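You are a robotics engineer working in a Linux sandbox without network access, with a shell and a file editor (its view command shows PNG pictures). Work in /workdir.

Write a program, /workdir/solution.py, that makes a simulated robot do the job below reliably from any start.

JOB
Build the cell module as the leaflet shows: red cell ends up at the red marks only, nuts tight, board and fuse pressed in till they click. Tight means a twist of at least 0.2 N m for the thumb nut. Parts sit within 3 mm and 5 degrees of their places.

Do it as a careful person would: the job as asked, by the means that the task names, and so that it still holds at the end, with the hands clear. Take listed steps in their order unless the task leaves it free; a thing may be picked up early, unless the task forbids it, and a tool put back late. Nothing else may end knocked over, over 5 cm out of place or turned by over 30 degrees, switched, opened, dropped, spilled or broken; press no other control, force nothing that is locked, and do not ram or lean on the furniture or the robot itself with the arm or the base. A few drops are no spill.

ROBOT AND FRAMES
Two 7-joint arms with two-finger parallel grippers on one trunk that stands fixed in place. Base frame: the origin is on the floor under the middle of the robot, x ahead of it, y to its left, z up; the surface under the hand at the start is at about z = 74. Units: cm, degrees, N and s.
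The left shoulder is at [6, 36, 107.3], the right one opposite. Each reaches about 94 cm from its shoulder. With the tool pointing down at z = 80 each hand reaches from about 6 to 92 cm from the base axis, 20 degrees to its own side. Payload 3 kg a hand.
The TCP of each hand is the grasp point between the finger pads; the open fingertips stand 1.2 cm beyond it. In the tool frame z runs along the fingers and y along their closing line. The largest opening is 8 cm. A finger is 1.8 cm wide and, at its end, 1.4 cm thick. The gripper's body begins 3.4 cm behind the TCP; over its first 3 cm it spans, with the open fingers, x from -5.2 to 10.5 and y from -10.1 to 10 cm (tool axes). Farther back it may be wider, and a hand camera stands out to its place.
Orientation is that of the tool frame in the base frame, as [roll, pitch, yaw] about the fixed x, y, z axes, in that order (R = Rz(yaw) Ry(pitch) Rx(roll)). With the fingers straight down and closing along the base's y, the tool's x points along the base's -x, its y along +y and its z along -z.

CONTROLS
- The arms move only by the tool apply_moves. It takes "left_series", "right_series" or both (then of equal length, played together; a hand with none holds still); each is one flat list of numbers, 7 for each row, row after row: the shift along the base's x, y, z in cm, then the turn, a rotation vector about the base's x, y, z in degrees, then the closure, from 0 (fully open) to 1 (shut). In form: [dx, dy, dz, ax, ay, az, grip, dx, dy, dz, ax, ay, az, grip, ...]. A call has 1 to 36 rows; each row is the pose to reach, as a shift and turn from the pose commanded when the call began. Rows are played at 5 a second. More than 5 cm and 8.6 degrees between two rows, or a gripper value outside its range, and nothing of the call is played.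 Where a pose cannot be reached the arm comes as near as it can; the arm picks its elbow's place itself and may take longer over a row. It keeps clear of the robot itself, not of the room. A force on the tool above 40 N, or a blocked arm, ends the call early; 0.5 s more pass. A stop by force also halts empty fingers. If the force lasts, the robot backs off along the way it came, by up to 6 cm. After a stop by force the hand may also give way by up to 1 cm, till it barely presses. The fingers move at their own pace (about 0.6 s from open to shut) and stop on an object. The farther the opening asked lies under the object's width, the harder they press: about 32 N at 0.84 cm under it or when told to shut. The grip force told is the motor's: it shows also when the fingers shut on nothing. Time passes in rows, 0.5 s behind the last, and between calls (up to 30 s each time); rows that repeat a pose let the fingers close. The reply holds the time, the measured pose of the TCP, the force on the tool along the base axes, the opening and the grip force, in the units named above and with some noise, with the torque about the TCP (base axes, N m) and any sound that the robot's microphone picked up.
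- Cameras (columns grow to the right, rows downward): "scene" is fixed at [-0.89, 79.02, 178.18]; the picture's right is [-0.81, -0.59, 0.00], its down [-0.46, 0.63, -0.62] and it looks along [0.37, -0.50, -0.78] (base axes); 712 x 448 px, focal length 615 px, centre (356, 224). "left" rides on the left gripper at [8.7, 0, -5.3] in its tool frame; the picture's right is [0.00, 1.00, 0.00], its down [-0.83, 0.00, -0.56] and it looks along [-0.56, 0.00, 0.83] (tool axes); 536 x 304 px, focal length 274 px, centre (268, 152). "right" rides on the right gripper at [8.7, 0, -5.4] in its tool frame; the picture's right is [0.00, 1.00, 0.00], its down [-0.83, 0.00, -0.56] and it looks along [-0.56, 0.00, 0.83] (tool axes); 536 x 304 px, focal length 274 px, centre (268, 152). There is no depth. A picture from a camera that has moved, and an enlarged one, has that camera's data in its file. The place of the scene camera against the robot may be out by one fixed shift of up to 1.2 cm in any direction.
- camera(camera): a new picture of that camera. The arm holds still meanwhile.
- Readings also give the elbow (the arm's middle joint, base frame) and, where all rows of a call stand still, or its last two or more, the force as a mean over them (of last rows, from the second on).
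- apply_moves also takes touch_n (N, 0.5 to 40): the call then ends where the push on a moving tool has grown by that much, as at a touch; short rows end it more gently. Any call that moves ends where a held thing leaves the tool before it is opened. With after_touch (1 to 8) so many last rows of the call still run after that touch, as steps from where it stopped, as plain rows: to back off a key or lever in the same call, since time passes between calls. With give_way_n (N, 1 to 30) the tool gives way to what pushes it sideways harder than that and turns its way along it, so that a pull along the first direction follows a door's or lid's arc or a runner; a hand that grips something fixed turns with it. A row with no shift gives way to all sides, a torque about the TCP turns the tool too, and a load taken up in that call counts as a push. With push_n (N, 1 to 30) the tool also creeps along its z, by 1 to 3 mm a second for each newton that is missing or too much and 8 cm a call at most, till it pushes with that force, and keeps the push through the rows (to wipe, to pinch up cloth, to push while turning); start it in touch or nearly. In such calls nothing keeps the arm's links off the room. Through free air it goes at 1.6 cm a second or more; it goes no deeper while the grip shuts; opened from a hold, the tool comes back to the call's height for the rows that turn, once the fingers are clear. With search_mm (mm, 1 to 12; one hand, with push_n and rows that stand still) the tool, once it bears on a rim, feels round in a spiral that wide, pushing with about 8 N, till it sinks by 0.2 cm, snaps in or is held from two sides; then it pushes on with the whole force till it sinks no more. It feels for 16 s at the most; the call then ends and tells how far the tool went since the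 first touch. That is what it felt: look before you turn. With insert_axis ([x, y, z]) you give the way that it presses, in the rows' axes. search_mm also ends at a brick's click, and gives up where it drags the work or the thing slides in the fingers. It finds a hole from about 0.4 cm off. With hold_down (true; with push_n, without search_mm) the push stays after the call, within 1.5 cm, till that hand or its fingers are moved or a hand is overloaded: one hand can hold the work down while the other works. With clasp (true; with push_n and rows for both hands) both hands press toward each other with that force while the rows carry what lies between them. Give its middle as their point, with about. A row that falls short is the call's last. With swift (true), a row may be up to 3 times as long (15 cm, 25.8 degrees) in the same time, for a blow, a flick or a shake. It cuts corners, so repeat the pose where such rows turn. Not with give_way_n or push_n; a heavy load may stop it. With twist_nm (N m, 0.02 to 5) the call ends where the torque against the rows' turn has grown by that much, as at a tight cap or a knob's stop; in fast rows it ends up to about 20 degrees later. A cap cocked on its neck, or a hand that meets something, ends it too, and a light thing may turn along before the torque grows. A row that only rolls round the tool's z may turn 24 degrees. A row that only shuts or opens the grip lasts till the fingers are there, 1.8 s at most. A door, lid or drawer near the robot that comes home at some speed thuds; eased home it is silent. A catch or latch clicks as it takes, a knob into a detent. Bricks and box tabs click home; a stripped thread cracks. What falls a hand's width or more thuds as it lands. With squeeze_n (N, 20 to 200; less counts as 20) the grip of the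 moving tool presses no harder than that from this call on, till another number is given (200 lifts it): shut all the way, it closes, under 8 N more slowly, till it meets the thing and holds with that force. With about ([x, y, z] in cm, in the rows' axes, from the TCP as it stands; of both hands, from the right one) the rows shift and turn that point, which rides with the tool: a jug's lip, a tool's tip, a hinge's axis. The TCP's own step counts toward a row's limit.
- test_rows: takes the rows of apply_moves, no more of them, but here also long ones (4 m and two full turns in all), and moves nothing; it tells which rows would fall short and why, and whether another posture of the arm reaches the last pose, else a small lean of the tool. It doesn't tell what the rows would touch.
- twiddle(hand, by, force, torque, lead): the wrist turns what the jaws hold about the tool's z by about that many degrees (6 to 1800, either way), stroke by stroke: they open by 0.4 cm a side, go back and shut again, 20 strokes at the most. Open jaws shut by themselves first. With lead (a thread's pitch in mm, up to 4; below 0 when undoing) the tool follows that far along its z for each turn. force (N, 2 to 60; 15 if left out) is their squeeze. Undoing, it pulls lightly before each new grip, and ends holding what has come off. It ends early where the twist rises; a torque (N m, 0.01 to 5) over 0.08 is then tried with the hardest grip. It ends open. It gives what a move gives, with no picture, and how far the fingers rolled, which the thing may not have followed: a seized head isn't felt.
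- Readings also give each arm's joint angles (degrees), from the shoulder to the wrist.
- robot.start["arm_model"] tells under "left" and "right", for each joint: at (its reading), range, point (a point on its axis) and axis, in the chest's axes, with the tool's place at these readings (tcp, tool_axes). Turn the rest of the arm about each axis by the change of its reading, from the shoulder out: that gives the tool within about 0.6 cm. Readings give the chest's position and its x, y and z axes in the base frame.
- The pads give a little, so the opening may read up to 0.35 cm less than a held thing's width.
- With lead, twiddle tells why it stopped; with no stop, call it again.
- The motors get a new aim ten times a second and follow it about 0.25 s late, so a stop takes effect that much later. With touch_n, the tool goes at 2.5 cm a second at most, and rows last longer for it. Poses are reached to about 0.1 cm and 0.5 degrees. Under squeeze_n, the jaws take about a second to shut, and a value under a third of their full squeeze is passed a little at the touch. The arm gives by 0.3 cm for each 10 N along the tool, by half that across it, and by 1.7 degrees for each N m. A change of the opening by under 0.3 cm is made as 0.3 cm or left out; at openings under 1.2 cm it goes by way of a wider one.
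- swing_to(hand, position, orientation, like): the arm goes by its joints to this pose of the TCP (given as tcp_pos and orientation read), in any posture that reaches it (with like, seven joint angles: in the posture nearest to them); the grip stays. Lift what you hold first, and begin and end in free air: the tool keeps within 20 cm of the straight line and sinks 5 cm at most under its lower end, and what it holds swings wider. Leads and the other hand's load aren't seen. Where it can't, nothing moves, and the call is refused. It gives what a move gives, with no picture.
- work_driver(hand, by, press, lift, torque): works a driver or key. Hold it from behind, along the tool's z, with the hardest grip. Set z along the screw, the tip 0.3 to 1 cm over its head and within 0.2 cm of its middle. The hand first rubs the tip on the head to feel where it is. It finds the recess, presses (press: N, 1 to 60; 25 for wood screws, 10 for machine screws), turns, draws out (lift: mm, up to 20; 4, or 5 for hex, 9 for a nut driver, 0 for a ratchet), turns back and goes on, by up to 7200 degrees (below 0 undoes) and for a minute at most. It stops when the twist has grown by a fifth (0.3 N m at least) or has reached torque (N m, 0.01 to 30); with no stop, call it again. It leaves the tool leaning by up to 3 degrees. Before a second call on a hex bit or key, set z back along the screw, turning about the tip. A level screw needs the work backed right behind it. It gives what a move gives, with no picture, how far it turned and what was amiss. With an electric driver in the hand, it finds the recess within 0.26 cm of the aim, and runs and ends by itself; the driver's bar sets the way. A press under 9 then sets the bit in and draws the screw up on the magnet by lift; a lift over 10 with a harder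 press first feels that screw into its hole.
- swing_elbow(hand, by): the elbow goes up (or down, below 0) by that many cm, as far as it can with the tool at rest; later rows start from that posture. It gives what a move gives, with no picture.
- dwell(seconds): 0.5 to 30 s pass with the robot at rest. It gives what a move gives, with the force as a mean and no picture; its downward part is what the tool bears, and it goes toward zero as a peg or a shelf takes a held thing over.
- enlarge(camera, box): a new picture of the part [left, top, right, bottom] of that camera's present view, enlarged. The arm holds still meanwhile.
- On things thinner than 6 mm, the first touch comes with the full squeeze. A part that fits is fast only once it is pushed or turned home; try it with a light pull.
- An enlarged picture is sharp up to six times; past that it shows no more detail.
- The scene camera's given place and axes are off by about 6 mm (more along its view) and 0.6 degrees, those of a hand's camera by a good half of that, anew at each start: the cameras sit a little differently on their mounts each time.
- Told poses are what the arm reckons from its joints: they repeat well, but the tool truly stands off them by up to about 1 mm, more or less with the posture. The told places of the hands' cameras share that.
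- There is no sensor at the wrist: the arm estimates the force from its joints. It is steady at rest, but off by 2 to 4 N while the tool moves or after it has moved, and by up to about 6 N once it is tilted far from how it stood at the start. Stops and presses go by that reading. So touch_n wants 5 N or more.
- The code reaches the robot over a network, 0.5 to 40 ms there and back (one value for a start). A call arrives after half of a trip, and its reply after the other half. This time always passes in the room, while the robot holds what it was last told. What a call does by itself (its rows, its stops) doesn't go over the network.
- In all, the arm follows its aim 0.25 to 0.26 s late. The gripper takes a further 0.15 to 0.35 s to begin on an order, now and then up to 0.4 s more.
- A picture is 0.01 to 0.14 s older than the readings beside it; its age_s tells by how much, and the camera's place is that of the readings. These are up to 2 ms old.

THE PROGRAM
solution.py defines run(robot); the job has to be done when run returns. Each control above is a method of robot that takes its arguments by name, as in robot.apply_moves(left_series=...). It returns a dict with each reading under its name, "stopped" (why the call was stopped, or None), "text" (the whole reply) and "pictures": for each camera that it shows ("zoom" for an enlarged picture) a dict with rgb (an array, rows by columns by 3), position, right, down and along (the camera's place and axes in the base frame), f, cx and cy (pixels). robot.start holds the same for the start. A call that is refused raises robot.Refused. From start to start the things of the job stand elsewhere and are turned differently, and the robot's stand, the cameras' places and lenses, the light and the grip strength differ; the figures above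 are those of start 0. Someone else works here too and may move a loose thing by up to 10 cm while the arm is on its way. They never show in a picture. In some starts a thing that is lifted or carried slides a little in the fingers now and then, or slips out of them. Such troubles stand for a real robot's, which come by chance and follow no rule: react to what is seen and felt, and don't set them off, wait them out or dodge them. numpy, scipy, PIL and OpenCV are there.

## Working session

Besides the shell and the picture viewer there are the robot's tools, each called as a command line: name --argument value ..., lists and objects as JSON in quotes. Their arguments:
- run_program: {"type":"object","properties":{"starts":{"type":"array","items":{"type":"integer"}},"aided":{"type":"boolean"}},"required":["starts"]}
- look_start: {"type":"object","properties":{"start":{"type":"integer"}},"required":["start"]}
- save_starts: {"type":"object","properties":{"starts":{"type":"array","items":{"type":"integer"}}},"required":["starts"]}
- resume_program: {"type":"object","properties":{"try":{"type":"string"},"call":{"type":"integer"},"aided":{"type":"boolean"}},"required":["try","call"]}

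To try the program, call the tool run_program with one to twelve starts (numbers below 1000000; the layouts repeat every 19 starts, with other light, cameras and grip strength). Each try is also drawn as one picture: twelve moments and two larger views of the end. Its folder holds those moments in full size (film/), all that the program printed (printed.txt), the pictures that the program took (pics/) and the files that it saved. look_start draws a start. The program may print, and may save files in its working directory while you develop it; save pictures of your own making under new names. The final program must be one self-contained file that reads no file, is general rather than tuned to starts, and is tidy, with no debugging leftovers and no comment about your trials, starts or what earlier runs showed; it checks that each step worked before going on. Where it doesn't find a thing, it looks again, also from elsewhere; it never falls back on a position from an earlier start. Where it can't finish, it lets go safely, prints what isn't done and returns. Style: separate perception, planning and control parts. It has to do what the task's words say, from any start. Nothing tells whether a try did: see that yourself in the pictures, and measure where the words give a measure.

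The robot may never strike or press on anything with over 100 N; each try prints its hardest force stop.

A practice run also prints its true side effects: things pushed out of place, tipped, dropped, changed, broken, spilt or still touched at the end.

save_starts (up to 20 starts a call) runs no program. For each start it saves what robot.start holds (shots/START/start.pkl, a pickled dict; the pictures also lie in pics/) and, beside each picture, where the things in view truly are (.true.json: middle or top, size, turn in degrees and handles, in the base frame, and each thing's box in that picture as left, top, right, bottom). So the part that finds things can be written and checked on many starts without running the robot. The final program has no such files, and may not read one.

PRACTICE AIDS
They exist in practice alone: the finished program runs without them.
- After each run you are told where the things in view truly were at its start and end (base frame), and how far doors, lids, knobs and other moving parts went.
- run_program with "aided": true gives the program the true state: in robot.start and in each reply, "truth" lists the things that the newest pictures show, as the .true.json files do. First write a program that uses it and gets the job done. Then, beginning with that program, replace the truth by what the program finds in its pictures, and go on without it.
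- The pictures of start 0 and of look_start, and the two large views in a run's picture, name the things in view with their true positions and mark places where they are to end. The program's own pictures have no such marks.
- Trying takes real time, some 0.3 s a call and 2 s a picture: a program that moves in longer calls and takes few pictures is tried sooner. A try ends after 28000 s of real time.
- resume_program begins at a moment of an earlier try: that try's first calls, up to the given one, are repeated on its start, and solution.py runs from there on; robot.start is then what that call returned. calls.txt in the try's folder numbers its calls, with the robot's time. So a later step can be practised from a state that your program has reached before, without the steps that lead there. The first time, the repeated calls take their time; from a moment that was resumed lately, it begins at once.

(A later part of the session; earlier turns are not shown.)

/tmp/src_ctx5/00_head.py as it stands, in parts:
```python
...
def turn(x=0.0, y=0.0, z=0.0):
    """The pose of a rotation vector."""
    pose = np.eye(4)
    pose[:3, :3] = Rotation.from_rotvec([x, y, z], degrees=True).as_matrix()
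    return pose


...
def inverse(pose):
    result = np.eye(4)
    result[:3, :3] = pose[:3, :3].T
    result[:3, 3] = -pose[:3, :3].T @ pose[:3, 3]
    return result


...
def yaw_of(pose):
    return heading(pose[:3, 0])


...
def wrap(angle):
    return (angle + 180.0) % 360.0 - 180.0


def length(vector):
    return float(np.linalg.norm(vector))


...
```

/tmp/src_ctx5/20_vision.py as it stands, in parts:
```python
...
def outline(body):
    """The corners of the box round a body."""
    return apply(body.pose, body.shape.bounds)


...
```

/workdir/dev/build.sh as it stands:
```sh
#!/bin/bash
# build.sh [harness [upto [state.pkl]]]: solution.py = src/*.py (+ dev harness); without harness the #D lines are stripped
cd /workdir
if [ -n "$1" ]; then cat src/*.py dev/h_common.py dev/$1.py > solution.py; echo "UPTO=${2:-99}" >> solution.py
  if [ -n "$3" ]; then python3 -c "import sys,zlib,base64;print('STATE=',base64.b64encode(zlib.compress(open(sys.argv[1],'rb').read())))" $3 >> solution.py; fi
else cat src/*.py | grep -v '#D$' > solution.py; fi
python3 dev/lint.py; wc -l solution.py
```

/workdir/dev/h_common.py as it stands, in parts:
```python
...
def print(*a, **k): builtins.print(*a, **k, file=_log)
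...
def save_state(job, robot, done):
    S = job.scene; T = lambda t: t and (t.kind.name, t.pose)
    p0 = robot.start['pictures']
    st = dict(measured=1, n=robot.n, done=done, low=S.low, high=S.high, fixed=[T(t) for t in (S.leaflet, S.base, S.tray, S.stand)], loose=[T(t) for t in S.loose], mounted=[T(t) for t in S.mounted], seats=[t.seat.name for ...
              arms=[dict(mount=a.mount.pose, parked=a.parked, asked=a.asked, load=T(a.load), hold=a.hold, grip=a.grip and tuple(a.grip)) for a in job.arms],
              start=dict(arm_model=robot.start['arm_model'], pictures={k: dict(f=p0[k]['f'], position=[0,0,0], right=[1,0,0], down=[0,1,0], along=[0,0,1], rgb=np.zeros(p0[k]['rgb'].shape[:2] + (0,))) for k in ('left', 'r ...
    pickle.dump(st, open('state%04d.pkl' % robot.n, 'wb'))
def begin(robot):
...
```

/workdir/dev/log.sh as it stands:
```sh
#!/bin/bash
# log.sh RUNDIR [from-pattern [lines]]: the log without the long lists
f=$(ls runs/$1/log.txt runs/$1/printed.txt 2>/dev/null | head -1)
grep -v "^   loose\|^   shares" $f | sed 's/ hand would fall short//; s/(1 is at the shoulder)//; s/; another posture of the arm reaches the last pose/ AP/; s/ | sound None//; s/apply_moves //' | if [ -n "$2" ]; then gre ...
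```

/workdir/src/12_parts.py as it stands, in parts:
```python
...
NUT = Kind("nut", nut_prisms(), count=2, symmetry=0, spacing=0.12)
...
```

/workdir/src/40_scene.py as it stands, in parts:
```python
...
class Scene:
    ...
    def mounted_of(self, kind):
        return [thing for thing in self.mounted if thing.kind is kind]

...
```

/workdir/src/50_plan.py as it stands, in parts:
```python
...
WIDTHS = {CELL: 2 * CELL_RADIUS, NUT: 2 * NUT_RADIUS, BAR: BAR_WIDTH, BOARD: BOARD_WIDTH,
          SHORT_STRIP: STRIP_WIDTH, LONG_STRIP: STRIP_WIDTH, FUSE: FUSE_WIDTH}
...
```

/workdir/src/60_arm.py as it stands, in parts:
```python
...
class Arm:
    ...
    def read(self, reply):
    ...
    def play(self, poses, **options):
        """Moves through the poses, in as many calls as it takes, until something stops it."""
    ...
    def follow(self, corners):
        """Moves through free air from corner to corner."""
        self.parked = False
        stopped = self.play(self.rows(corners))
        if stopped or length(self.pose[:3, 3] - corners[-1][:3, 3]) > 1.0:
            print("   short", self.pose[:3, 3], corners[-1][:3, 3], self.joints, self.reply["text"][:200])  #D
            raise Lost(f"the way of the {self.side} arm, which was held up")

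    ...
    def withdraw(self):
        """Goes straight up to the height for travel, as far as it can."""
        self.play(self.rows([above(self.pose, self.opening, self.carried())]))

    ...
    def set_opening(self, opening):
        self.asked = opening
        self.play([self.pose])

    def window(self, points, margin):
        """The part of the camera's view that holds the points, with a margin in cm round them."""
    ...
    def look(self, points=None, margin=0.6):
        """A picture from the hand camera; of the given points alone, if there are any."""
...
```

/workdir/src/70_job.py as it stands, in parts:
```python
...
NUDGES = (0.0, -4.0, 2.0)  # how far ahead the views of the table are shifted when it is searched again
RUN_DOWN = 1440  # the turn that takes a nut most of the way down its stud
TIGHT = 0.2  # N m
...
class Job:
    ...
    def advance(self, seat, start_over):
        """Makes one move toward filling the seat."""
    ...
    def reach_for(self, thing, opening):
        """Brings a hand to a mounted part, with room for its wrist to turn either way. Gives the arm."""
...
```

resume_program --try "036_start7" --call 610 --aided true

```text
start 7: the program ran to its end; ended at 1673 s after 220 calls; force stops 0; side effects: none; picture: runs/040_start7/film.png
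truly, at the start (base frame, cm): battery base middle [62.2, -0.9, 79.4], turned -109.0 degrees; battery cell middle [62.2, 30.6, 77.9], turned 95.0 degrees; battery cell middle [52.6, 25.7, 77.9], turned 142.0 degrees; battery cell middle [67.5, 27.0, 77.9], turned -171.0 degrees; battery cell middle [57.2, 30.2, 77.9], turned -124.0 degrees; battery cell middle [45.4, 23.2, 77.5], turned -165.0 degrees; battery cell middle [62.9, 22.6, 77.9], turned -30.0 degrees; battery cell middle [58.9, 16.1, 77.5], turned -46.0 degrees; battery cell middle [66.8, 35.0, 77.9], turned 64.0 degrees; battery cell middle [52.9, 21.8, 77.9], turned 111.0 degrees; battery cell middle [66.8, 15.3, 77.5], turned 127.0 degrees; battery cell middle [57.5, 26.2, 77.9], turned -155.0 degrees; battery cell middle [45.2, 28.3, 77.5], turned 112.0 degrees; battery cell middle [61.8, 34.6, 77.9], turned -61.0 degrees; long contact strip middle [45.7, -31.1, 74.7], turned -88.0 degrees; short contact strip middle [52.3, -27.9, 74.7], turned 88.0 degrees
truly, at the end (base frame, cm): battery base middle [62.1, -1.5, 79.4], turned -109.0 degrees; battery cell middle [66.4, 4.8, 78.2], turned 76.0 degrees; battery cell middle [61.1, 1.4, 78.2], turned 170.0 degrees; battery cell middle [59.5, -3.3, 78.2], turned 174.0 degrees; battery cell middle [60.2, -1.0, 78.2], turned -49.0 degrees; battery cell middle [57.8, -7.9, 78.2], turned -65.0 degrees; battery cell middle [58.6, -5.6, 78.2], turned 87.0 degrees; battery cell middle [61.9, 3.7, 78.2], turned -174.0 degrees; battery cell middle [62.7, 6.1, 78.2], turned 106.0 degrees; battery cell middle [62.3, -6.8, 78.2], turned -98.0 degrees; long contact strip middle [60.3, -0.9, 81.9], turned -109.0 degrees; short contact strip middle [64.4,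 -1.0, 81.9], turned 70.0 degrees; clamp bar middle [62.2, -1.6, 83.6], turned -109.0 degrees; thumb nut middle [58.8, -11.2, 84.1], turned 169.0 degrees; thumb nut middle [65.4, 8.1, 84.2], turned 48.0 degrees; protection board middle [70.0, -22.0, 74.6], turned -90.0 degrees
3.9 [(0.1, '-', 55), (0.15, '-', 4), (0.2, '-', '-'), (0.25, '-', '-'), (0.3, '-', 6), (0.35, '-', '-'), (0.4, '-', '-'), (0.5, '-', '-')]
0.0 [(0.1, 1, 5), (0.15, '-', 5), (0.2, 39, 8), (0.25, 6, 43), (0.3, 14, 7), (0.35, '-', '-'), (0.4, '-', '-'), (0.5, '-', '-')]
3.9 [(0.1, 25, '-'), (0.15, '-', '-'), (0.2, '-', '-'), (0.25, '-', '-'), (0.3, '-', '-'), (0.35, '-', '-'), (0.4, '-', '-'), (0.5, '-', '-')]
0.0 [(0.1, 0, 2), (0.15, 1, 3), (0.2, 3, 3), (0.25, 18, '-'), (0.3, '-', '-'), (0.35, '-', '-'), (0.4, '-', '-'), (0.5, '-', '-')]
```

```bash
cd /workdir; cat > dev/h3.py <<'E'
def run(robot):
    robot,job,done=begin(robot);print=builtins.print
    def truth(a,nut):
        a.look(outline(nut),0.2);T=[t for t in robot.last['truth'] if 'nut' in str(t.get('name',t))]
        t=min(T,key=lambda t:length(np.array(t['centre'])-nut.position));return t
    first=True
    for nut in job.scene.mounted_of(NUT)*2:
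        a=job.reach_for(nut,WIDTHS[NUT]+1.4);mid=a.pose;t=truth(a,nut);out=[]
        if first: print(t);first=False
        for T in (0.2,None,None,0.2,None,None,0.25,None,None,0.25,None,None,0.3):
            a.follow([mid@turn(z=-30)]);a.set_opening(0.)
            s=a.play([mid@turn(z=k) for k in range(-27,31,3)],**({'twist_nm':T} if T else {}))
            r=round(yaw_of(inverse(mid)@a.pose)+30);a.set_opening(3.9);u=truth(a,nut)
            out.append((T,r,round(wrap(t['yaw']-u['yaw']))));t=u
        print(out,t['centre'])
        a.follow([mid]);a.withdraw()
E
dev/build.sh h3 99 runs/036_start7/state0610.pkl
```

```text
2260 solution.py
```

resume_program --try "036_start7" --call 610 --aided true

```text
start 7: the program ran to its end; ended at 1673 s after 320 calls; force stops 0; side effects: none; picture: runs/041_start7/film.png
truly, at the start (base frame, cm): battery base middle [62.2, -0.9, 79.4], turned -109.0 degrees; battery cell middle [62.2, 30.6, 77.9], turned 95.0 degrees; battery cell middle [52.6, 25.7, 77.9], turned 142.0 degrees; battery cell middle [67.5, 27.0, 77.9], turned -171.0 degrees; battery cell middle [57.2, 30.2, 77.9], turned -124.0 degrees; battery cell middle [45.4, 23.2, 77.5], turned -165.0 degrees; battery cell middle [62.9, 22.6, 77.9], turned -30.0 degrees; battery cell middle [58.9, 16.1, 77.5], turned -46.0 degrees; battery cell middle [66.8, 35.0, 77.9], turned 64.0 degrees; battery cell middle [52.9, 21.8, 77.9], turned 111.0 degrees; battery cell middle [66.8, 15.3, 77.5], turned 127.0 degrees; battery cell middle [57.5, 26.2, 77.9], turned -155.0 degrees; battery cell middle [45.2, 28.3, 77.5], turned 112.0 degrees; battery cell middle [61.8, 34.6, 77.9], turned -61.0 degrees; long contact strip middle [45.7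, -31.1, 74.7], turned -88.0 degrees; short contact strip middle [52.3, -27.9, 74.7], turned 88.0 degrees
truly, at the end (base frame, cm): battery base middle [62.3, -1.7, 79.4], turned -109.0 degrees; battery cell middle [66.6, 4.6, 78.2], turned 77.0 degrees; battery cell middle [61.2, 1.2, 78.2], turned 170.0 degrees; battery cell middle [59.7, -3.5, 78.2], turned 174.0 degrees; battery cell middle [60.4, -1.1, 78.2], turned -49.0 degrees; battery cell middle [58.0, -8.1, 78.2], turned -65.0 degrees; battery cell middle [58.8, -5.8, 78.2], turned 87.0 degrees; battery cell middle [62.1, 3.6, 78.2], turned -174.0 degrees; battery cell middle [62.9, 5.9, 78.2], turned 106.0 degrees; battery cell middle [62.5, -7.0, 78.2], turned -98.0 degrees; long contact strip middle [60.5, -1.1, 81.9], turned -109.0 degrees; short contact strip middle [64.5, -1.2, 81.8], turned 70.0 degrees; clamp bar middle [62.3, -1.8, 83.6], turned -109.0 degrees; thumb nut middle [58.9, -11.4, 84.1], turned 173.0 degrees; thumb nut middle [65.6, 7.9, 84.2], turned -18.0 degrees; protection board middle [70.0, -22.0, 74.6], turned -90.0 degrees
{'name': 'thumb nut', 'centre': [65.5, 8.4, 84.3], 'size': [2.5, 2.5, 1.4], 'yaw': -178.0, 'tilt': 0, 'foot_top_z': [83.6, 85.0]}
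[(0.2, 4, 3), (None, 60, 27), (None, 60, 18), (0.2, 25, 10), (None, 60, 11), (None, 60, 14), (0.25, 3, 0), (None, 59, 12), (None, 60, 15), (0.25, 5, 0), (None, 60, 14), (None, 60, 16), (0.3, 60, 12)] [65.5, 8.4, 84.2]
[(0.2, 60, -1), (None, 60, 0), (None, 60, 0), (0.2, 33, -1), (None, 60, 0), (None, 60, -1), (0.25, 18, 0), (None, 60, 0), (None, 60, -1), (0.25, 3, 0), (None, 60, 0), (None, 60, 0), (0.3, 60, -1)] [59.0, -11.2, 84.1]
[(0.2, 2, 0), (None, 60, 4), (None, 60, 5), (0.2, 4, 0), (None, 60, 13), (None, 60, 1), (0.25, 4, 0), (None, 60, 6), (None, 60, 3), (0.25, 34, 1), (None, 60, 2), (None, 60, 2), (0.3, 60, 12)] [65.6, 8.1, 84.2]
[(0.2, 13, 0), (None, 60, 0), (None, 60, -1), (0.2, 11, 1), (None, 60, 0), (None, 60, 0), (0.25, 35, 0), (None, 60, 0), (None, 60, 0), (0.25, 11, 0), (None, 60, -1), (None, 60, 1), (0.3, 40, -1)] [58.9, -11.4, 84.1]
```

```bash
cd /workdir; grep "== 16 " runs/036_start7/log.txt; sed -i 's/^RUN_DOWN = 1440/RUN_DOWN = 1980/' src/70_job.py; cat > dev/h3.py <<'E'
def run(robot):
    robot,job,done=begin(robot);print=builtins.print
    for k in (16,17): job.advance(job.seats[k],False)
    save_state(job,robot,0);print('state',robot.n)
    def truth(a,nut):
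        a.look(outline(nut),0.2);T=[t for t in robot.last['truth'] if 'nut' in str(t.get('name',t))]
        t=min(T,key=lambda t:length(np.array(t['centre'])-nut.position));return t
    for nut in job.scene.mounted_of(NUT)*2:
        a=job.reach_for(nut,WIDTHS[NUT]+1.4);mid=a.pose;t=truth(a,nut);out=[];print(t['centre'],t['foot_top_z'])
        for T in range(12):
            a.follow([mid@turn(z=-40)]);a.set_opening(0.)
            s=a.play([mid@turn(z=k) for k in range(-36,41,4)])
            a.set_opening(3.9);u=truth(a,nut)
            out.append(round(wrap(t['yaw']-u['yaw'])));t=u
            if out[-1]<3 and T>1: break
        print(out,t['centre'])
        a.follow([mid]);a.withdraw()
    save_state(job,robot,0);print('state',robot.n)
E
n=$(grep -m1 "== 16 " runs/036_start7/log.txt | awk '{print $6}'); echo $n; dev/build.sh h3 99 runs/036_start7/state0$n.pkl
```

```text
== 16  first nut call 460 real 401
== 16 fasten first nut call 531 real 578
460
2262 solution.py
```

resume_program --try "036_start7" --call 460 --aided true

```text
start 7: the program crashed; ended at 961 s after 95 calls; force stops 0; side effects: none; picture: runs/042_start7/film.png
truly, at the start (base frame, cm): battery base middle [62.2, -0.9, 79.4], turned -109.0 degrees; battery cell middle [62.2, 30.6, 77.9], turned 95.0 degrees; battery cell middle [52.6, 25.7, 77.9], turned 142.0 degrees; battery cell middle [67.5, 27.0, 77.9], turned -171.0 degrees; battery cell middle [57.2, 30.2, 77.9], turned -124.0 degrees; battery cell middle [45.4, 23.2, 77.5], turned -165.0 degrees; battery cell middle [62.9, 22.6, 77.9], turned -30.0 degrees; battery cell middle [58.9, 16.1, 77.5], turned -46.0 degrees; battery cell middle [66.8, 35.0, 77.9], turned 64.0 degrees; battery cell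 middle [52.9, 21.8, 77.9], turned 111.0 degrees; battery cell middle [66.8, 15.3, 77.5], turned 127.0 degrees; battery cell middle [57.5, 26.2, 77.9], turned -155.0 degrees; battery cell middle [45.2, 28.3, 77.5], turned 112.0 degrees; battery cell middle [61.8, 34.6, 77.9], turned -61.0 degrees; long contact strip middle [45.7, -31.1, 74.7], turned -88.0 degrees; short contact strip middle [52.3, -27.9, 74.7], turned 88.0 degrees
truly, at the end (base frame, cm): battery base middle [62.2, -1.0, 79.4], turned -109.0 degrees; battery cell middle [66.5, 5.4, 78.2], turned 75.0 degrees; battery cell middle [64.0, -1.6, 78.2], turned 125.0 degrees; battery cell middle [61.1, 1.9, 78.2], turned 170.0 degrees; battery cell middle [65.6, 3.0, 78.2], turned -143.0 degrees; battery cell middle [59.5, -2.7, 78.2], turned 174.0 degrees; battery cell middle [60.3, -0.4, 78.2], turned -49.0 degrees; battery cell middle [57.9, -7.4, 78.2], turned -65.0 degrees; battery cell middle [63.2, -4.0, 78.2], turned 30.0 degrees; battery cell middle [58.7, -5.1, 78.2], turned 86.0 degrees; battery cell middle [62.0, 4.3, 78.2], turned -174.0 degrees; battery cell middle [62.7, 6.7, 78.2], turned 108.0 degrees; battery cell middle [62.4, -6.4, 78.2], turned -95.0 degrees; long contact strip middle [60.3, -0.4, 81.8], turned -109.0 degrees; short contact strip middle [64.5, -0.5, 81.8], turned 71.0 degrees; clamp bar middle [62.2, -1.0, 83.6], turned -109.0 degrees
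state 541
Traceback (most recent call last):
  File "solution.py", line 2251, in run
    a=job.reach_for(nut,WIDTHS[NUT]+1.4);mid=a.pose;t=truth(a,nut);out=[];print(t['centre'],t['foot_top_z'])
                                                      ~~~~~^^^^^^^
  File "solution.py", line 2249, in truth
    t=min(T,key=lambda t:length(np.array(t['centre'])-nut.position));return t
ValueError: min() iterable argument is empty
```

```bash
cd /workdir; python3 - <<'E'
s=open('/workdir/dev/h3.py').read()
s=s.replace("    for k in (16,17): job.advance(job.seats[k],False)\n    save_state(job,robot,0);print('state',robot.n)\n","")
s=s.replace("a.look(outline(nut),0.2);T=","b=np.array(a.window(outline(nut),0.2));c=(b[:2]+b[2:])/2;robot.enlarge(camera=a.side,box=[*(c-[16,9]),*(c+[16,9])]);print('',end='') if any('nut' in t['name'] for t in robot.last['truth']) else print([t['name'] for t in robot.last['truth']]);T=")
open('/workdir/dev/h3.py','w').write(s)
E
dev/build.sh h3 99 runs/042_start7/state0541.pkl; dev/log.sh 042_start7 | grep "screw\|seat\|inspect"
```

```text
2260 solution.py
  seat True 1.44 [-0.1, -1.2, 2.3] [-0.01 -0.02]
   screw 1980 {} 720.0 5 [65.46  8.85 85.77] -167.3
   screw 1260.0 {} 720.0 5 [65.42  8.85 85.84] -166.4
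   screw 540.0 {} 540.0 4 [65.4   8.88 85.78] -166.9
  [5]  inspect 2 0.81 [ 0.02  0.01 -0.08 -0.14 -0.35  0.27]
  seat True 1.22 [0.7, -0.5, 1.1] [0.01 0.04]
   screw 1980 {} 720.0 6 [ 58.87 -10.6   85.3 ] 12.9
   screw 1260.0 {} 720.0 6 [ 58.83 -10.62  85.07] 13.0
   screw 540.0 {} 540.0 5 [ 58.78 -10.61  84.89] 14.4
  [9]  inspect 2 0.67 [ 0.    0.    0.   -0.11  0.35  0.08]
```

resume_program --try "042_start7" --call 541 --aided true

```text
start 7: the program ran to its end; ended at 1175 s after 136 calls; force stops 0; side effects: none; picture: runs/043_start7/film.png
truly, at the start (base frame, cm): battery base middle [62.2, -0.9, 79.4], turned -109.0 degrees; battery cell middle [62.2, 30.6, 77.9], turned 95.0 degrees; battery cell middle [52.6, 25.7, 77.9], turned 142.0 degrees; battery cell middle [67.5, 27.0, 77.9], turned -171.0 degrees; battery cell middle [57.2, 30.2, 77.9], turned -124.0 degrees; battery cell middle [45.4, 23.2, 77.5], turned -165.0 degrees; battery cell middle [62.9, 22.6, 77.9], turned -30.0 degrees; battery cell middle [58.9, 16.1, 77.5], turned -46.0 degrees; battery cell middle [66.8, 35.0, 77.9], turned 64.0 degrees; battery cell middle [52.9, 21.8, 77.9], turned 111.0 degrees; battery cell middle [66.8, 15.3, 77.5], turned 127.0 degrees; battery cell middle [57.5, 26.2, 77.9], turned -155.0 degrees; battery cell middle [45.2, 28.3, 77.5], turned 112.0 degrees; battery cell middle [61.8, 34.6, 77.9], turned -61.0 degrees; long contact strip middle [45.7, -31.1, 74.7], turned -88.0 degrees; short contact strip middle [52.3, -27.9, 74.7], turned 88.0 degrees
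truly, at the end (base frame, cm): battery base middle [62.2, -0.8, 79.4], turned -109.0 degrees; battery cell middle [66.5, 5.6, 78.2], turned 75.0 degrees; battery cell middle [61.2, 2.1, 78.2], turned 170.0 degrees; battery cell middle [59.5, -2.5, 78.2], turned 174.0 degrees; battery cell middle [60.3, -0.2, 78.2], turned -49.0 degrees; battery cell middle [57.9, -7.2, 78.2], turned -65.0 degrees; battery cell middle [58.7, -4.9, 78.2], turned 86.0 degrees; battery cell middle [62.0, 4.5, 78.2], turned -174.0 degrees; battery cell middle [62.8, 6.9, 78.2], turned 108.0 degrees; battery cell middle [62.4, -6.2, 78.2], turned -95.0 degrees; long contact strip middle [60.3, -0.2, 81.8], turned -109.0 degrees; short contact strip middle [64.5, -0.3, 81.8], turned 71.0 degrees; clamp bar middle [62.2, -0.7, 83.6], turned -109.0 degrees; thumb nut middle [65.5, 8.8, 84.1], turned -134.0 degrees; thumb nut middle [58.8, -10.4, 84.1], turned 175.0 degrees; protection board middle [70.0, -22.0, 74.6], turned -90.0 degrees
[65.4, 8.7, 84.2] [83.5, 84.9]
[80, 79, 80, 35, 2] [65.5, 8.8, 84.1]
[58.8, -10.5, 84.2] [83.5, 84.9]
[66, 5, 3, 2] [58.8, -10.5, 84.1]
[65.5, 8.8, 84.1] [83.4, 84.8]
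[1, 0, 1] [65.5, 8.8, 84.1]
[58.8, -10.4, 84.1] [83.4, 84.9]
[2, 1, 2] [58.8, -10.4, 84.1]
state 677
```

```bash
cd /workdir; W=330 dev/log.sh 042_start7 | head -32; grep -h -B3 -A2 "felt" runs/036_start*/log.txt | cut -c1-260 | head -60
```

```text
  strange 0.0  [1]  look nut 1 share 0.90 [-0.22 -0.09  0.02] [50.4   0.98 73.98] 0
  gripped left 2.48 [0.  0.  1.4] (None, 2.54, -45, 0.0, 0.0, 0.0, 0.0, 0.0) [-0.01 -0.    0.03]
  [2]  place clamp bar 2 0.77 [ 0.05 -0.01  0.03 -0.01  0.02  0.5 ]
  [3]  hold 0.43 [0.06 0.   0.21] [-0.    0.09  0.  ]
  [4]  hold 0.99 [ 0.36 -0.02  0.11] [ 0.81  4.09 -0.94]
   call 487 STOP stopped in row 6 (left hand): touch
  seat True 1.44 [-0.1, -1.2, 2.3] [-0.01 -0.02]
   call 488 STOP stopped in row 8 (left hand): it sank and bears again, or is held from two sides; the commanded pose is now the measured one
   push 10.0 False [65.47  8.8  85.8 ] [0.1, -1.6, 2.5] 
  felt 0.66 [0.1, -1.6, 2.5] [-0.17  0.12]
   screw 1980 {} 720.0 5 [65.46  8.85 85.77] -167.3
   screw 1260.0 {} 720.0 5 [65.42  8.85 85.84] -166.4
   screw 540.0 {} 540.0 4 [65.4   8.88 85.78] -166.9
  [5]  inspect 2 0.81 [ 0.02  0.01 -0.08 -0.14 -0.35  0.27]
  strange 0.0  [6]  look nut 1 share 0.86 [-0.2   0.    0.02] [48.29 -5.86 73.96] 0
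  gripped right 2.5 [0.  0.  1.4] (None, 2.54, 15, 0.0, 0.0, 0.0, 0.0, 0.0) [ 0.05 -0.03  0.03]
  [7]  place clamp bar 2 0.78 [-0.04 -0.08  0.07 -0.   -0.   -0.32]
  [8]  hold 0.90 [0.04 0.01 0.  ] [ 0.02 -0.99  0.  ]
   call 527 STOP stopped in row 7 (right hand): touch
  seat True 1.22 [0.7, -0.5, 1.1] [0.01 0.04]
   call 528 STOP stopped in row 8 (right hand): it sank and bears again, or is held from two sides; the commanded pose is now the measured one
   push 10.0 False [ 58.89 -10.59  85.49] [-1.3, -1.4, 3.3] 
  felt 0.61 [-0.9, -1.2, 1.0] [-0.09 -0.16]
   screw 1980 {} 720.0 6 [ 58.87 -10.6   85.3 ] 12.9
   screw 1260.0 {} 720.0 6 [ 58.83 -10.62  85.07] 13.0
   screw 540.0 {} 540.0 5 [ 58.78 -10.61  84.89] 14.4
  [9]  inspect 2 0.67 [ 0.    0.    0.   -0.11  0.35  0.08]
   unwind right [6.9, 0.1, -23.9, 111.8, -0.1, 68.2, -17.4]
  [10]  place clamp bar 2 0.83 [ 0.05  0.05 -0.02 -0.   -0.    0.21]
  seat True 0.97 [1.3, -2.2, 3.2] [ 0.   -0.09]
   call 711 apply_moves STOP stopped in row 8 (right hand): it sank and bears again, or is held from two sides; the commanded pose is now the measured one | sound None
   push 10.0 False [60.2  -7.32 86.72] [1.2, -3.5, 2.7] 
  felt 0.31 [1.2, -3.5, 2.7] [0.05 0.36]
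   push 18.0 False [60.18 -7.33 86.67] [-1.8, -5.3, 18.9] 
   call 713 apply_moves STOP  | sound snap
--
  seat True 0.92 [-1.0, 1.3, -2.7] [-0.    0.08]
   call 639 apply_moves STOP stopped in row 8 (right hand): it sank and bears again, or is held from two sides; the commanded pose is now the measured one | sound None
   push 10.0 False [ 59.02 -10.3   83.84] [-0.9, 0.7, -0.2] 
  felt -0.02 [-0.6, 1.2, -1.2] [-0.11 -0.06]
  [89]  inspect 2 0.89 [-0.04 -0.03 -0.07 -0.31  0.23  0.12]
== 16  first nut call 648 real 595
```

```bash
cd /workdir; ls; wc -l src/*.py; cat dev/build.sh
```

```text
__pycache__
dev
pics
runs
shots
solution.py
src
start0
v
    96 src/00_head.py
   134 src/10_shapes.py
   164 src/12_parts.py
   257 src/20_vision.py
   277 src/30_survey.py
   124 src/40_scene.py
   488 src/50_plan.py
   206 src/60_arm.py
   433 src/70_job.py
  2179 total
#!/bin/bash
# build.sh [harness [upto [state.pkl]]]: solution.py = src/*.py (+ dev harness); without harness the #D lines are stripped
cd /workdir
if [ -n "$1" ]; then cat src/*.py dev/h_common.py dev/$1.py > solution.py; echo "UPTO=${2:-99}" >> solution.py
  if [ -n "$3" ]; then python3 -c "import sys,zlib,base64;print('STATE=',base64.b64encode(zlib.compress(open(sys.argv[1],'rb').read())))" $3 >> solution.py; fi
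else cat src/*.py | grep -v '#D$' > solution.py; fi
python3 dev/lint.py; wc -l solution.py
```

```bash
cd /workdir; cat src/60_arm.py
```

```text
# ======================================================================================
# Control
# ======================================================================================

TOUCH = 6.0  # the push at which a careful move stops


class Arm:
    """One arm with its gripper and camera."""

    def __init__(self, robot, side, scene):
        self.robot, self.side, self.scene = robot, side, scene
        self.reach = Reach(robot.start["arm_model"][side], np.array(robot.start["chest position"]))
        self.mount, self.parked = Mount(), False
        self.asked, self.load, self.grip, self.hold, self.clicked = 8.0, None, None, None, False
        self.read(robot.start)
        plain = robot.start["pictures"][side]
        self.focal, self.view_size = plain["f"], np.array(plain["rgb"].shape[1::-1])

    def read(self, reply):
        self.opening, self.joints = reply[f"{self.side}_grip_width"], reply[f"{self.side}_joint angles"]
        self.upward_force = reply[f"{self.side}_wrist_force"][2]
        self.clicked |= any(sound in (reply.get("heard") or "") for sound in ("snap", "click"))
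        self.reply, self.pose = reply, shift(*reply[f"{self.side}_tcp_pos"])
        self.pose[:3, :3] = Rotation.from_euler("xyz", reply[f"{self.side}_orientation"], degrees=True).as_matrix()
        if self.load:
            self.load.pose = self.pose @ self.hold

    def ask(self, control, **arguments):
        try:
            return getattr(self.robot, control)(**arguments)
        except self.robot.Refused as refusal:
            raise Lost(f"a way that the robot takes ({refusal})") from None

    def call(self, control, **arguments):
        """Uses a control that moves, and gives the reason for which it stopped early, if any."""
        reply = self.ask(control, **arguments)
        self.read(reply)
        if self.load and self.opening < 0.3:
            name, self.load = self.load.kind.name, None
            raise Lost(f"the {name}, which slipped out of the fingers")
        return reply["stopped"]

    def series(self, poses):
        """The poses as rows; a turn that goes on past 180 degrees keeps its sense."""
        numbers, last = [], np.zeros(3)
        for pose in poses:
            spin = rotation_between(self.pose, pose)
            last = min((spin, spin - 360 * unit(spin)), key=lambda one: length(one - last))
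            numbers += [*(pose[:3, 3] - self.pose[:3, 3]), *last, 1 - self.asked / 8]
        return {f"{self.side}_series": [float(number) for number in numbers]}

    def play(self, poses, **options):
        """Moves through the poses, in as many calls as it takes, until something stops it."""
        poses = list(poses)
        while poses:
            count = 1
            while count < min(36, len(poses)) and length(rotation_between(self.pose, poses[count])) < 170:
                count += 1
            stopped = self.call("apply_moves", **self.series(poses[:count]), **options)
            if stopped:
                return stopped
            poses = poses[count:]
        return None

    def can_follow(self, corners):
        for coarseness in (1.0, 1.5, 2.5, 5.0):
            poses = [pose for start, end in zip([self.pose, *corners], corners)
                     for pose in self.reach.line(start, end, 5.0 * coarseness, 15.0 * coarseness)]
            if len(poses) <= 36:
                break
        return "fall short" not in self.ask("test_rows", **self.series(poses[:36]))["text"]

    def rows(self, corners):
        """Poses that lead from here through the corners, slowing down at each."""
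        lines = [self.reach.line(start, end, 4.0, 8.0, eased=True) for start, end in zip([self.pose, *corners], corners)
                 if length(offset_from(start, end)) > 0.02]
        return sum(lines, []) + corners[-1:]

    def follow(self, corners):
        """Moves through free air from corner to corner."""
        self.parked = False
        stopped = self.play(self.rows(corners))
        if stopped or length(self.pose[:3, 3] - corners[-1][:3, 3]) > 1.0:
            print("   short", self.pose[:3, 3], corners[-1][:3, 3], self.joints, self.reply["text"][:200])  #D
            raise Lost(f"the way of the {self.side} arm, which was held up")

    def carried(self):
        return Load(self.load.shape, self.hold) if self.load else None

    def way_to(self, goal, opening, then=()):
        """A clear route to the goal that the arm can follow, and go on from to further poses; or None."""
        options = routes(self.scene, self.reach, self.pose, goal, max(opening, self.opening), self.carried())
        return next((route for route in itertools.islice(options, 3) if self.can_follow([*route, *then])), None)

    def travel(self, goal, opening=None, route=None):
        """Goes up, across and down to the goal, and sets the empty fingers on the way across."""
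        route = route or self.way_to(goal, opening or self.opening)
        if not route:
            raise Lost(f"a way for the {self.side} arm")
        if opening is not None and not self.load:
            if route[0][2, 3] - self.pose[2, 3] > 2.0 and lowest(hand_at(self.pose, self.opening)) < TRAVEL_Z - 2.0:
                self.follow(route[:1])
            self.asked = opening
        self.follow(route)

    def withdraw(self):
        """Goes straight up to the height for travel, as far as it can."""
        self.play(self.rows([above(self.pose, self.opening, self.carried())]))

    def swing(self, joints):
        pose = self.reach.tool_at(joints)
        self.call("swing_to", hand=self.side, position=pose[:3, 3].tolist(), like=joints.tolist(),
                  orientation=Rotation.from_matrix(pose[:3, :3]).as_euler("xyz", degrees=True).tolist())

    def is_twisted(self):
        """Whether the elbow has wandered so far round that the shoulder may run out of range."""
        return abs(self.joints[2]) > (90 if self.load else 60)

    def park(self):
        """Takes the hand up and aside. There a twisted upper arm is stood upright and turned back about itself."""
        goal = self.reach.tool_at(UPRIGHT)
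        route = next(routes(self.scene, self.reach, self.pose, goal, self.opening, self.carried()), None)
        self.follow(route or [raised(self.pose, max(0.0, goal[2, 3] - self.pose[2, 3])), goal])
        if abs(self.joints[2]) > 20:
            print("   unwind", self.side, self.joints)  #D
            self.swing(UPRIGHT + np.clip(self.joints[0] - UPRIGHT[0], -145, 145) * np.array([1, 0, -1, 0, 0, 0, 0]))
        self.swing(RESTING)
        self.parked = True

    def creep(self, goal, step, touch=TOUCH):
        """Goes straight to the goal in short steps. Tells whether it met something on the way."""
        return bool(self.play(self.reach.line(self.pose, goal, step, 1.0), touch_n=touch))

    def descend(self, goal):
        """Goes over the goal and down to it, and stops at anything that is unexpectedly there."""
        over = raised(goal, max(0.0, self.pose[2, 3] - goal[2, 3]))
        if length(offset_from(self.pose, over) / [1, 1, 1, 5, 5, 5]) > 0.15:
            self.follow([over])
        if self.play(self.reach.line(self.pose, goal, 0.5, 2.0), touch_n=TOUCH + 3):
            raise Lost(f"what the {self.side} hand met on its way down")

    def push(self, forces, **options):
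        """Pushes straight down with one force after the other, until something clicks; then eases off."""
        idle = self.upward_force
        for force in forces:
            if not self.clicked:
                self.play([self.pose] * 8, push_n=force, insert_axis=[0.0, 0.0, -1.0], **options)
                print("   push", force, self.clicked, self.pose[:3, 3], self.reply[self.side + "_wrist_force"], self.reply["text"].split("time_s")[0][:300].strip())  #D
        for _ in range(6):
            if self.upward_force - idle > 2.0:
                self.play([raised(self.pose, 0.03 * (self.upward_force - idle))] * 2)

    def screw(self, angle, **options):
        """Turns the nut between the fingers on, and the open hand back again. Tells whether the twist ended that."""
        start, wrist, stopped = self.pose, self.joints[6], None
        while angle > 20 and not stopped:
            stopped = self.call("twiddle", hand=self.side, by=min(angle, 720), lead=10 * THREAD_PITCH, **options)
            print("   screw", angle, options, self.reply["fingers rolled"], self.reply["strokes"], self.pose[:3, 3], self.joints[6])  #D
            angle -= max(self.reply["fingers rolled"], 100)
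        self.asked = self.opening
        about = self.reach.sense * (wrist - self.joints[6])
        back = about + wrap(yaw_of(inverse(self.pose) @ start) - about)
        self.play([self.pose @ turn(z=roll) for roll in np.linspace(0, back, int(abs(back) / 8) + 2)])
        return bool(stopped)

    def wring(self, angle):
        """One stroke with the hardest grip, in which the pads slip once the nut is as tight as they can make it."""
        middle, opening = self.pose, self.asked
        stroke = [middle @ turn(z=roll) for roll in np.arange(-angle / 2, angle / 2 + 1, 4.0)]
        self.follow(stroke[:1])
        self.set_opening(0.0)
        print("   wring", self.reply[self.side + "_finger_force"], self.opening)  #D
        gripped = self.opening > NUT_RADIUS and not self.play(stroke)
        self.set_opening(opening)
        self.follow([middle])
        return gripped

    def set_opening(self, opening):
        self.asked = opening
        self.play([self.pose])

    def window(self, points, margin):
        """The part of the camera's view that holds the points, with a margin in cm round them."""
        size, seen = self.view_size, apply(inverse(self.pose @ CAMERA @ self.mount.pose), points)
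        seen[:, 2] = np.maximum(seen[:, 2], 1.0)
        pixels = size / 2 + self.focal * seen[:, :2] / seen[:, 2:]
        border = margin * self.focal / seen[:, 2].mean()
        low, high = np.clip(pixels.min(0) - border, 0, size), np.clip(pixels.max(0) + border, 0, size)
        half = size / 2 * max(1 / 6, *((high - low) / size))
        middle = np.clip((low + high) / 2, half, size - half)
        return [float(edge) for edge in (*(middle - half), *(middle + half))]

    def look(self, points=None, margin=0.6):
        """A picture from the hand camera; of the given points alone, if there are any."""
        if points is None:
            data = self.ask("camera", camera=self.side)["pictures"][self.side]
        else:
            data = self.ask("enlarge", camera=self.side, box=self.window(points, margin))["pictures"]["zoom"]
        data = {**data, "position": self.pose[:3, 3] + (told_pose(data) @ inverse(CAMERA))[:3, :3] @ CAMERA[:3, 3]}
        riders = [Body(finger_shape(round(self.opening, 1)), self.pose)]
        if self.load:
            riders.append(Thing(self.load.kind, self.load.pose))
        return Picture(data, self.mount, riders)
```

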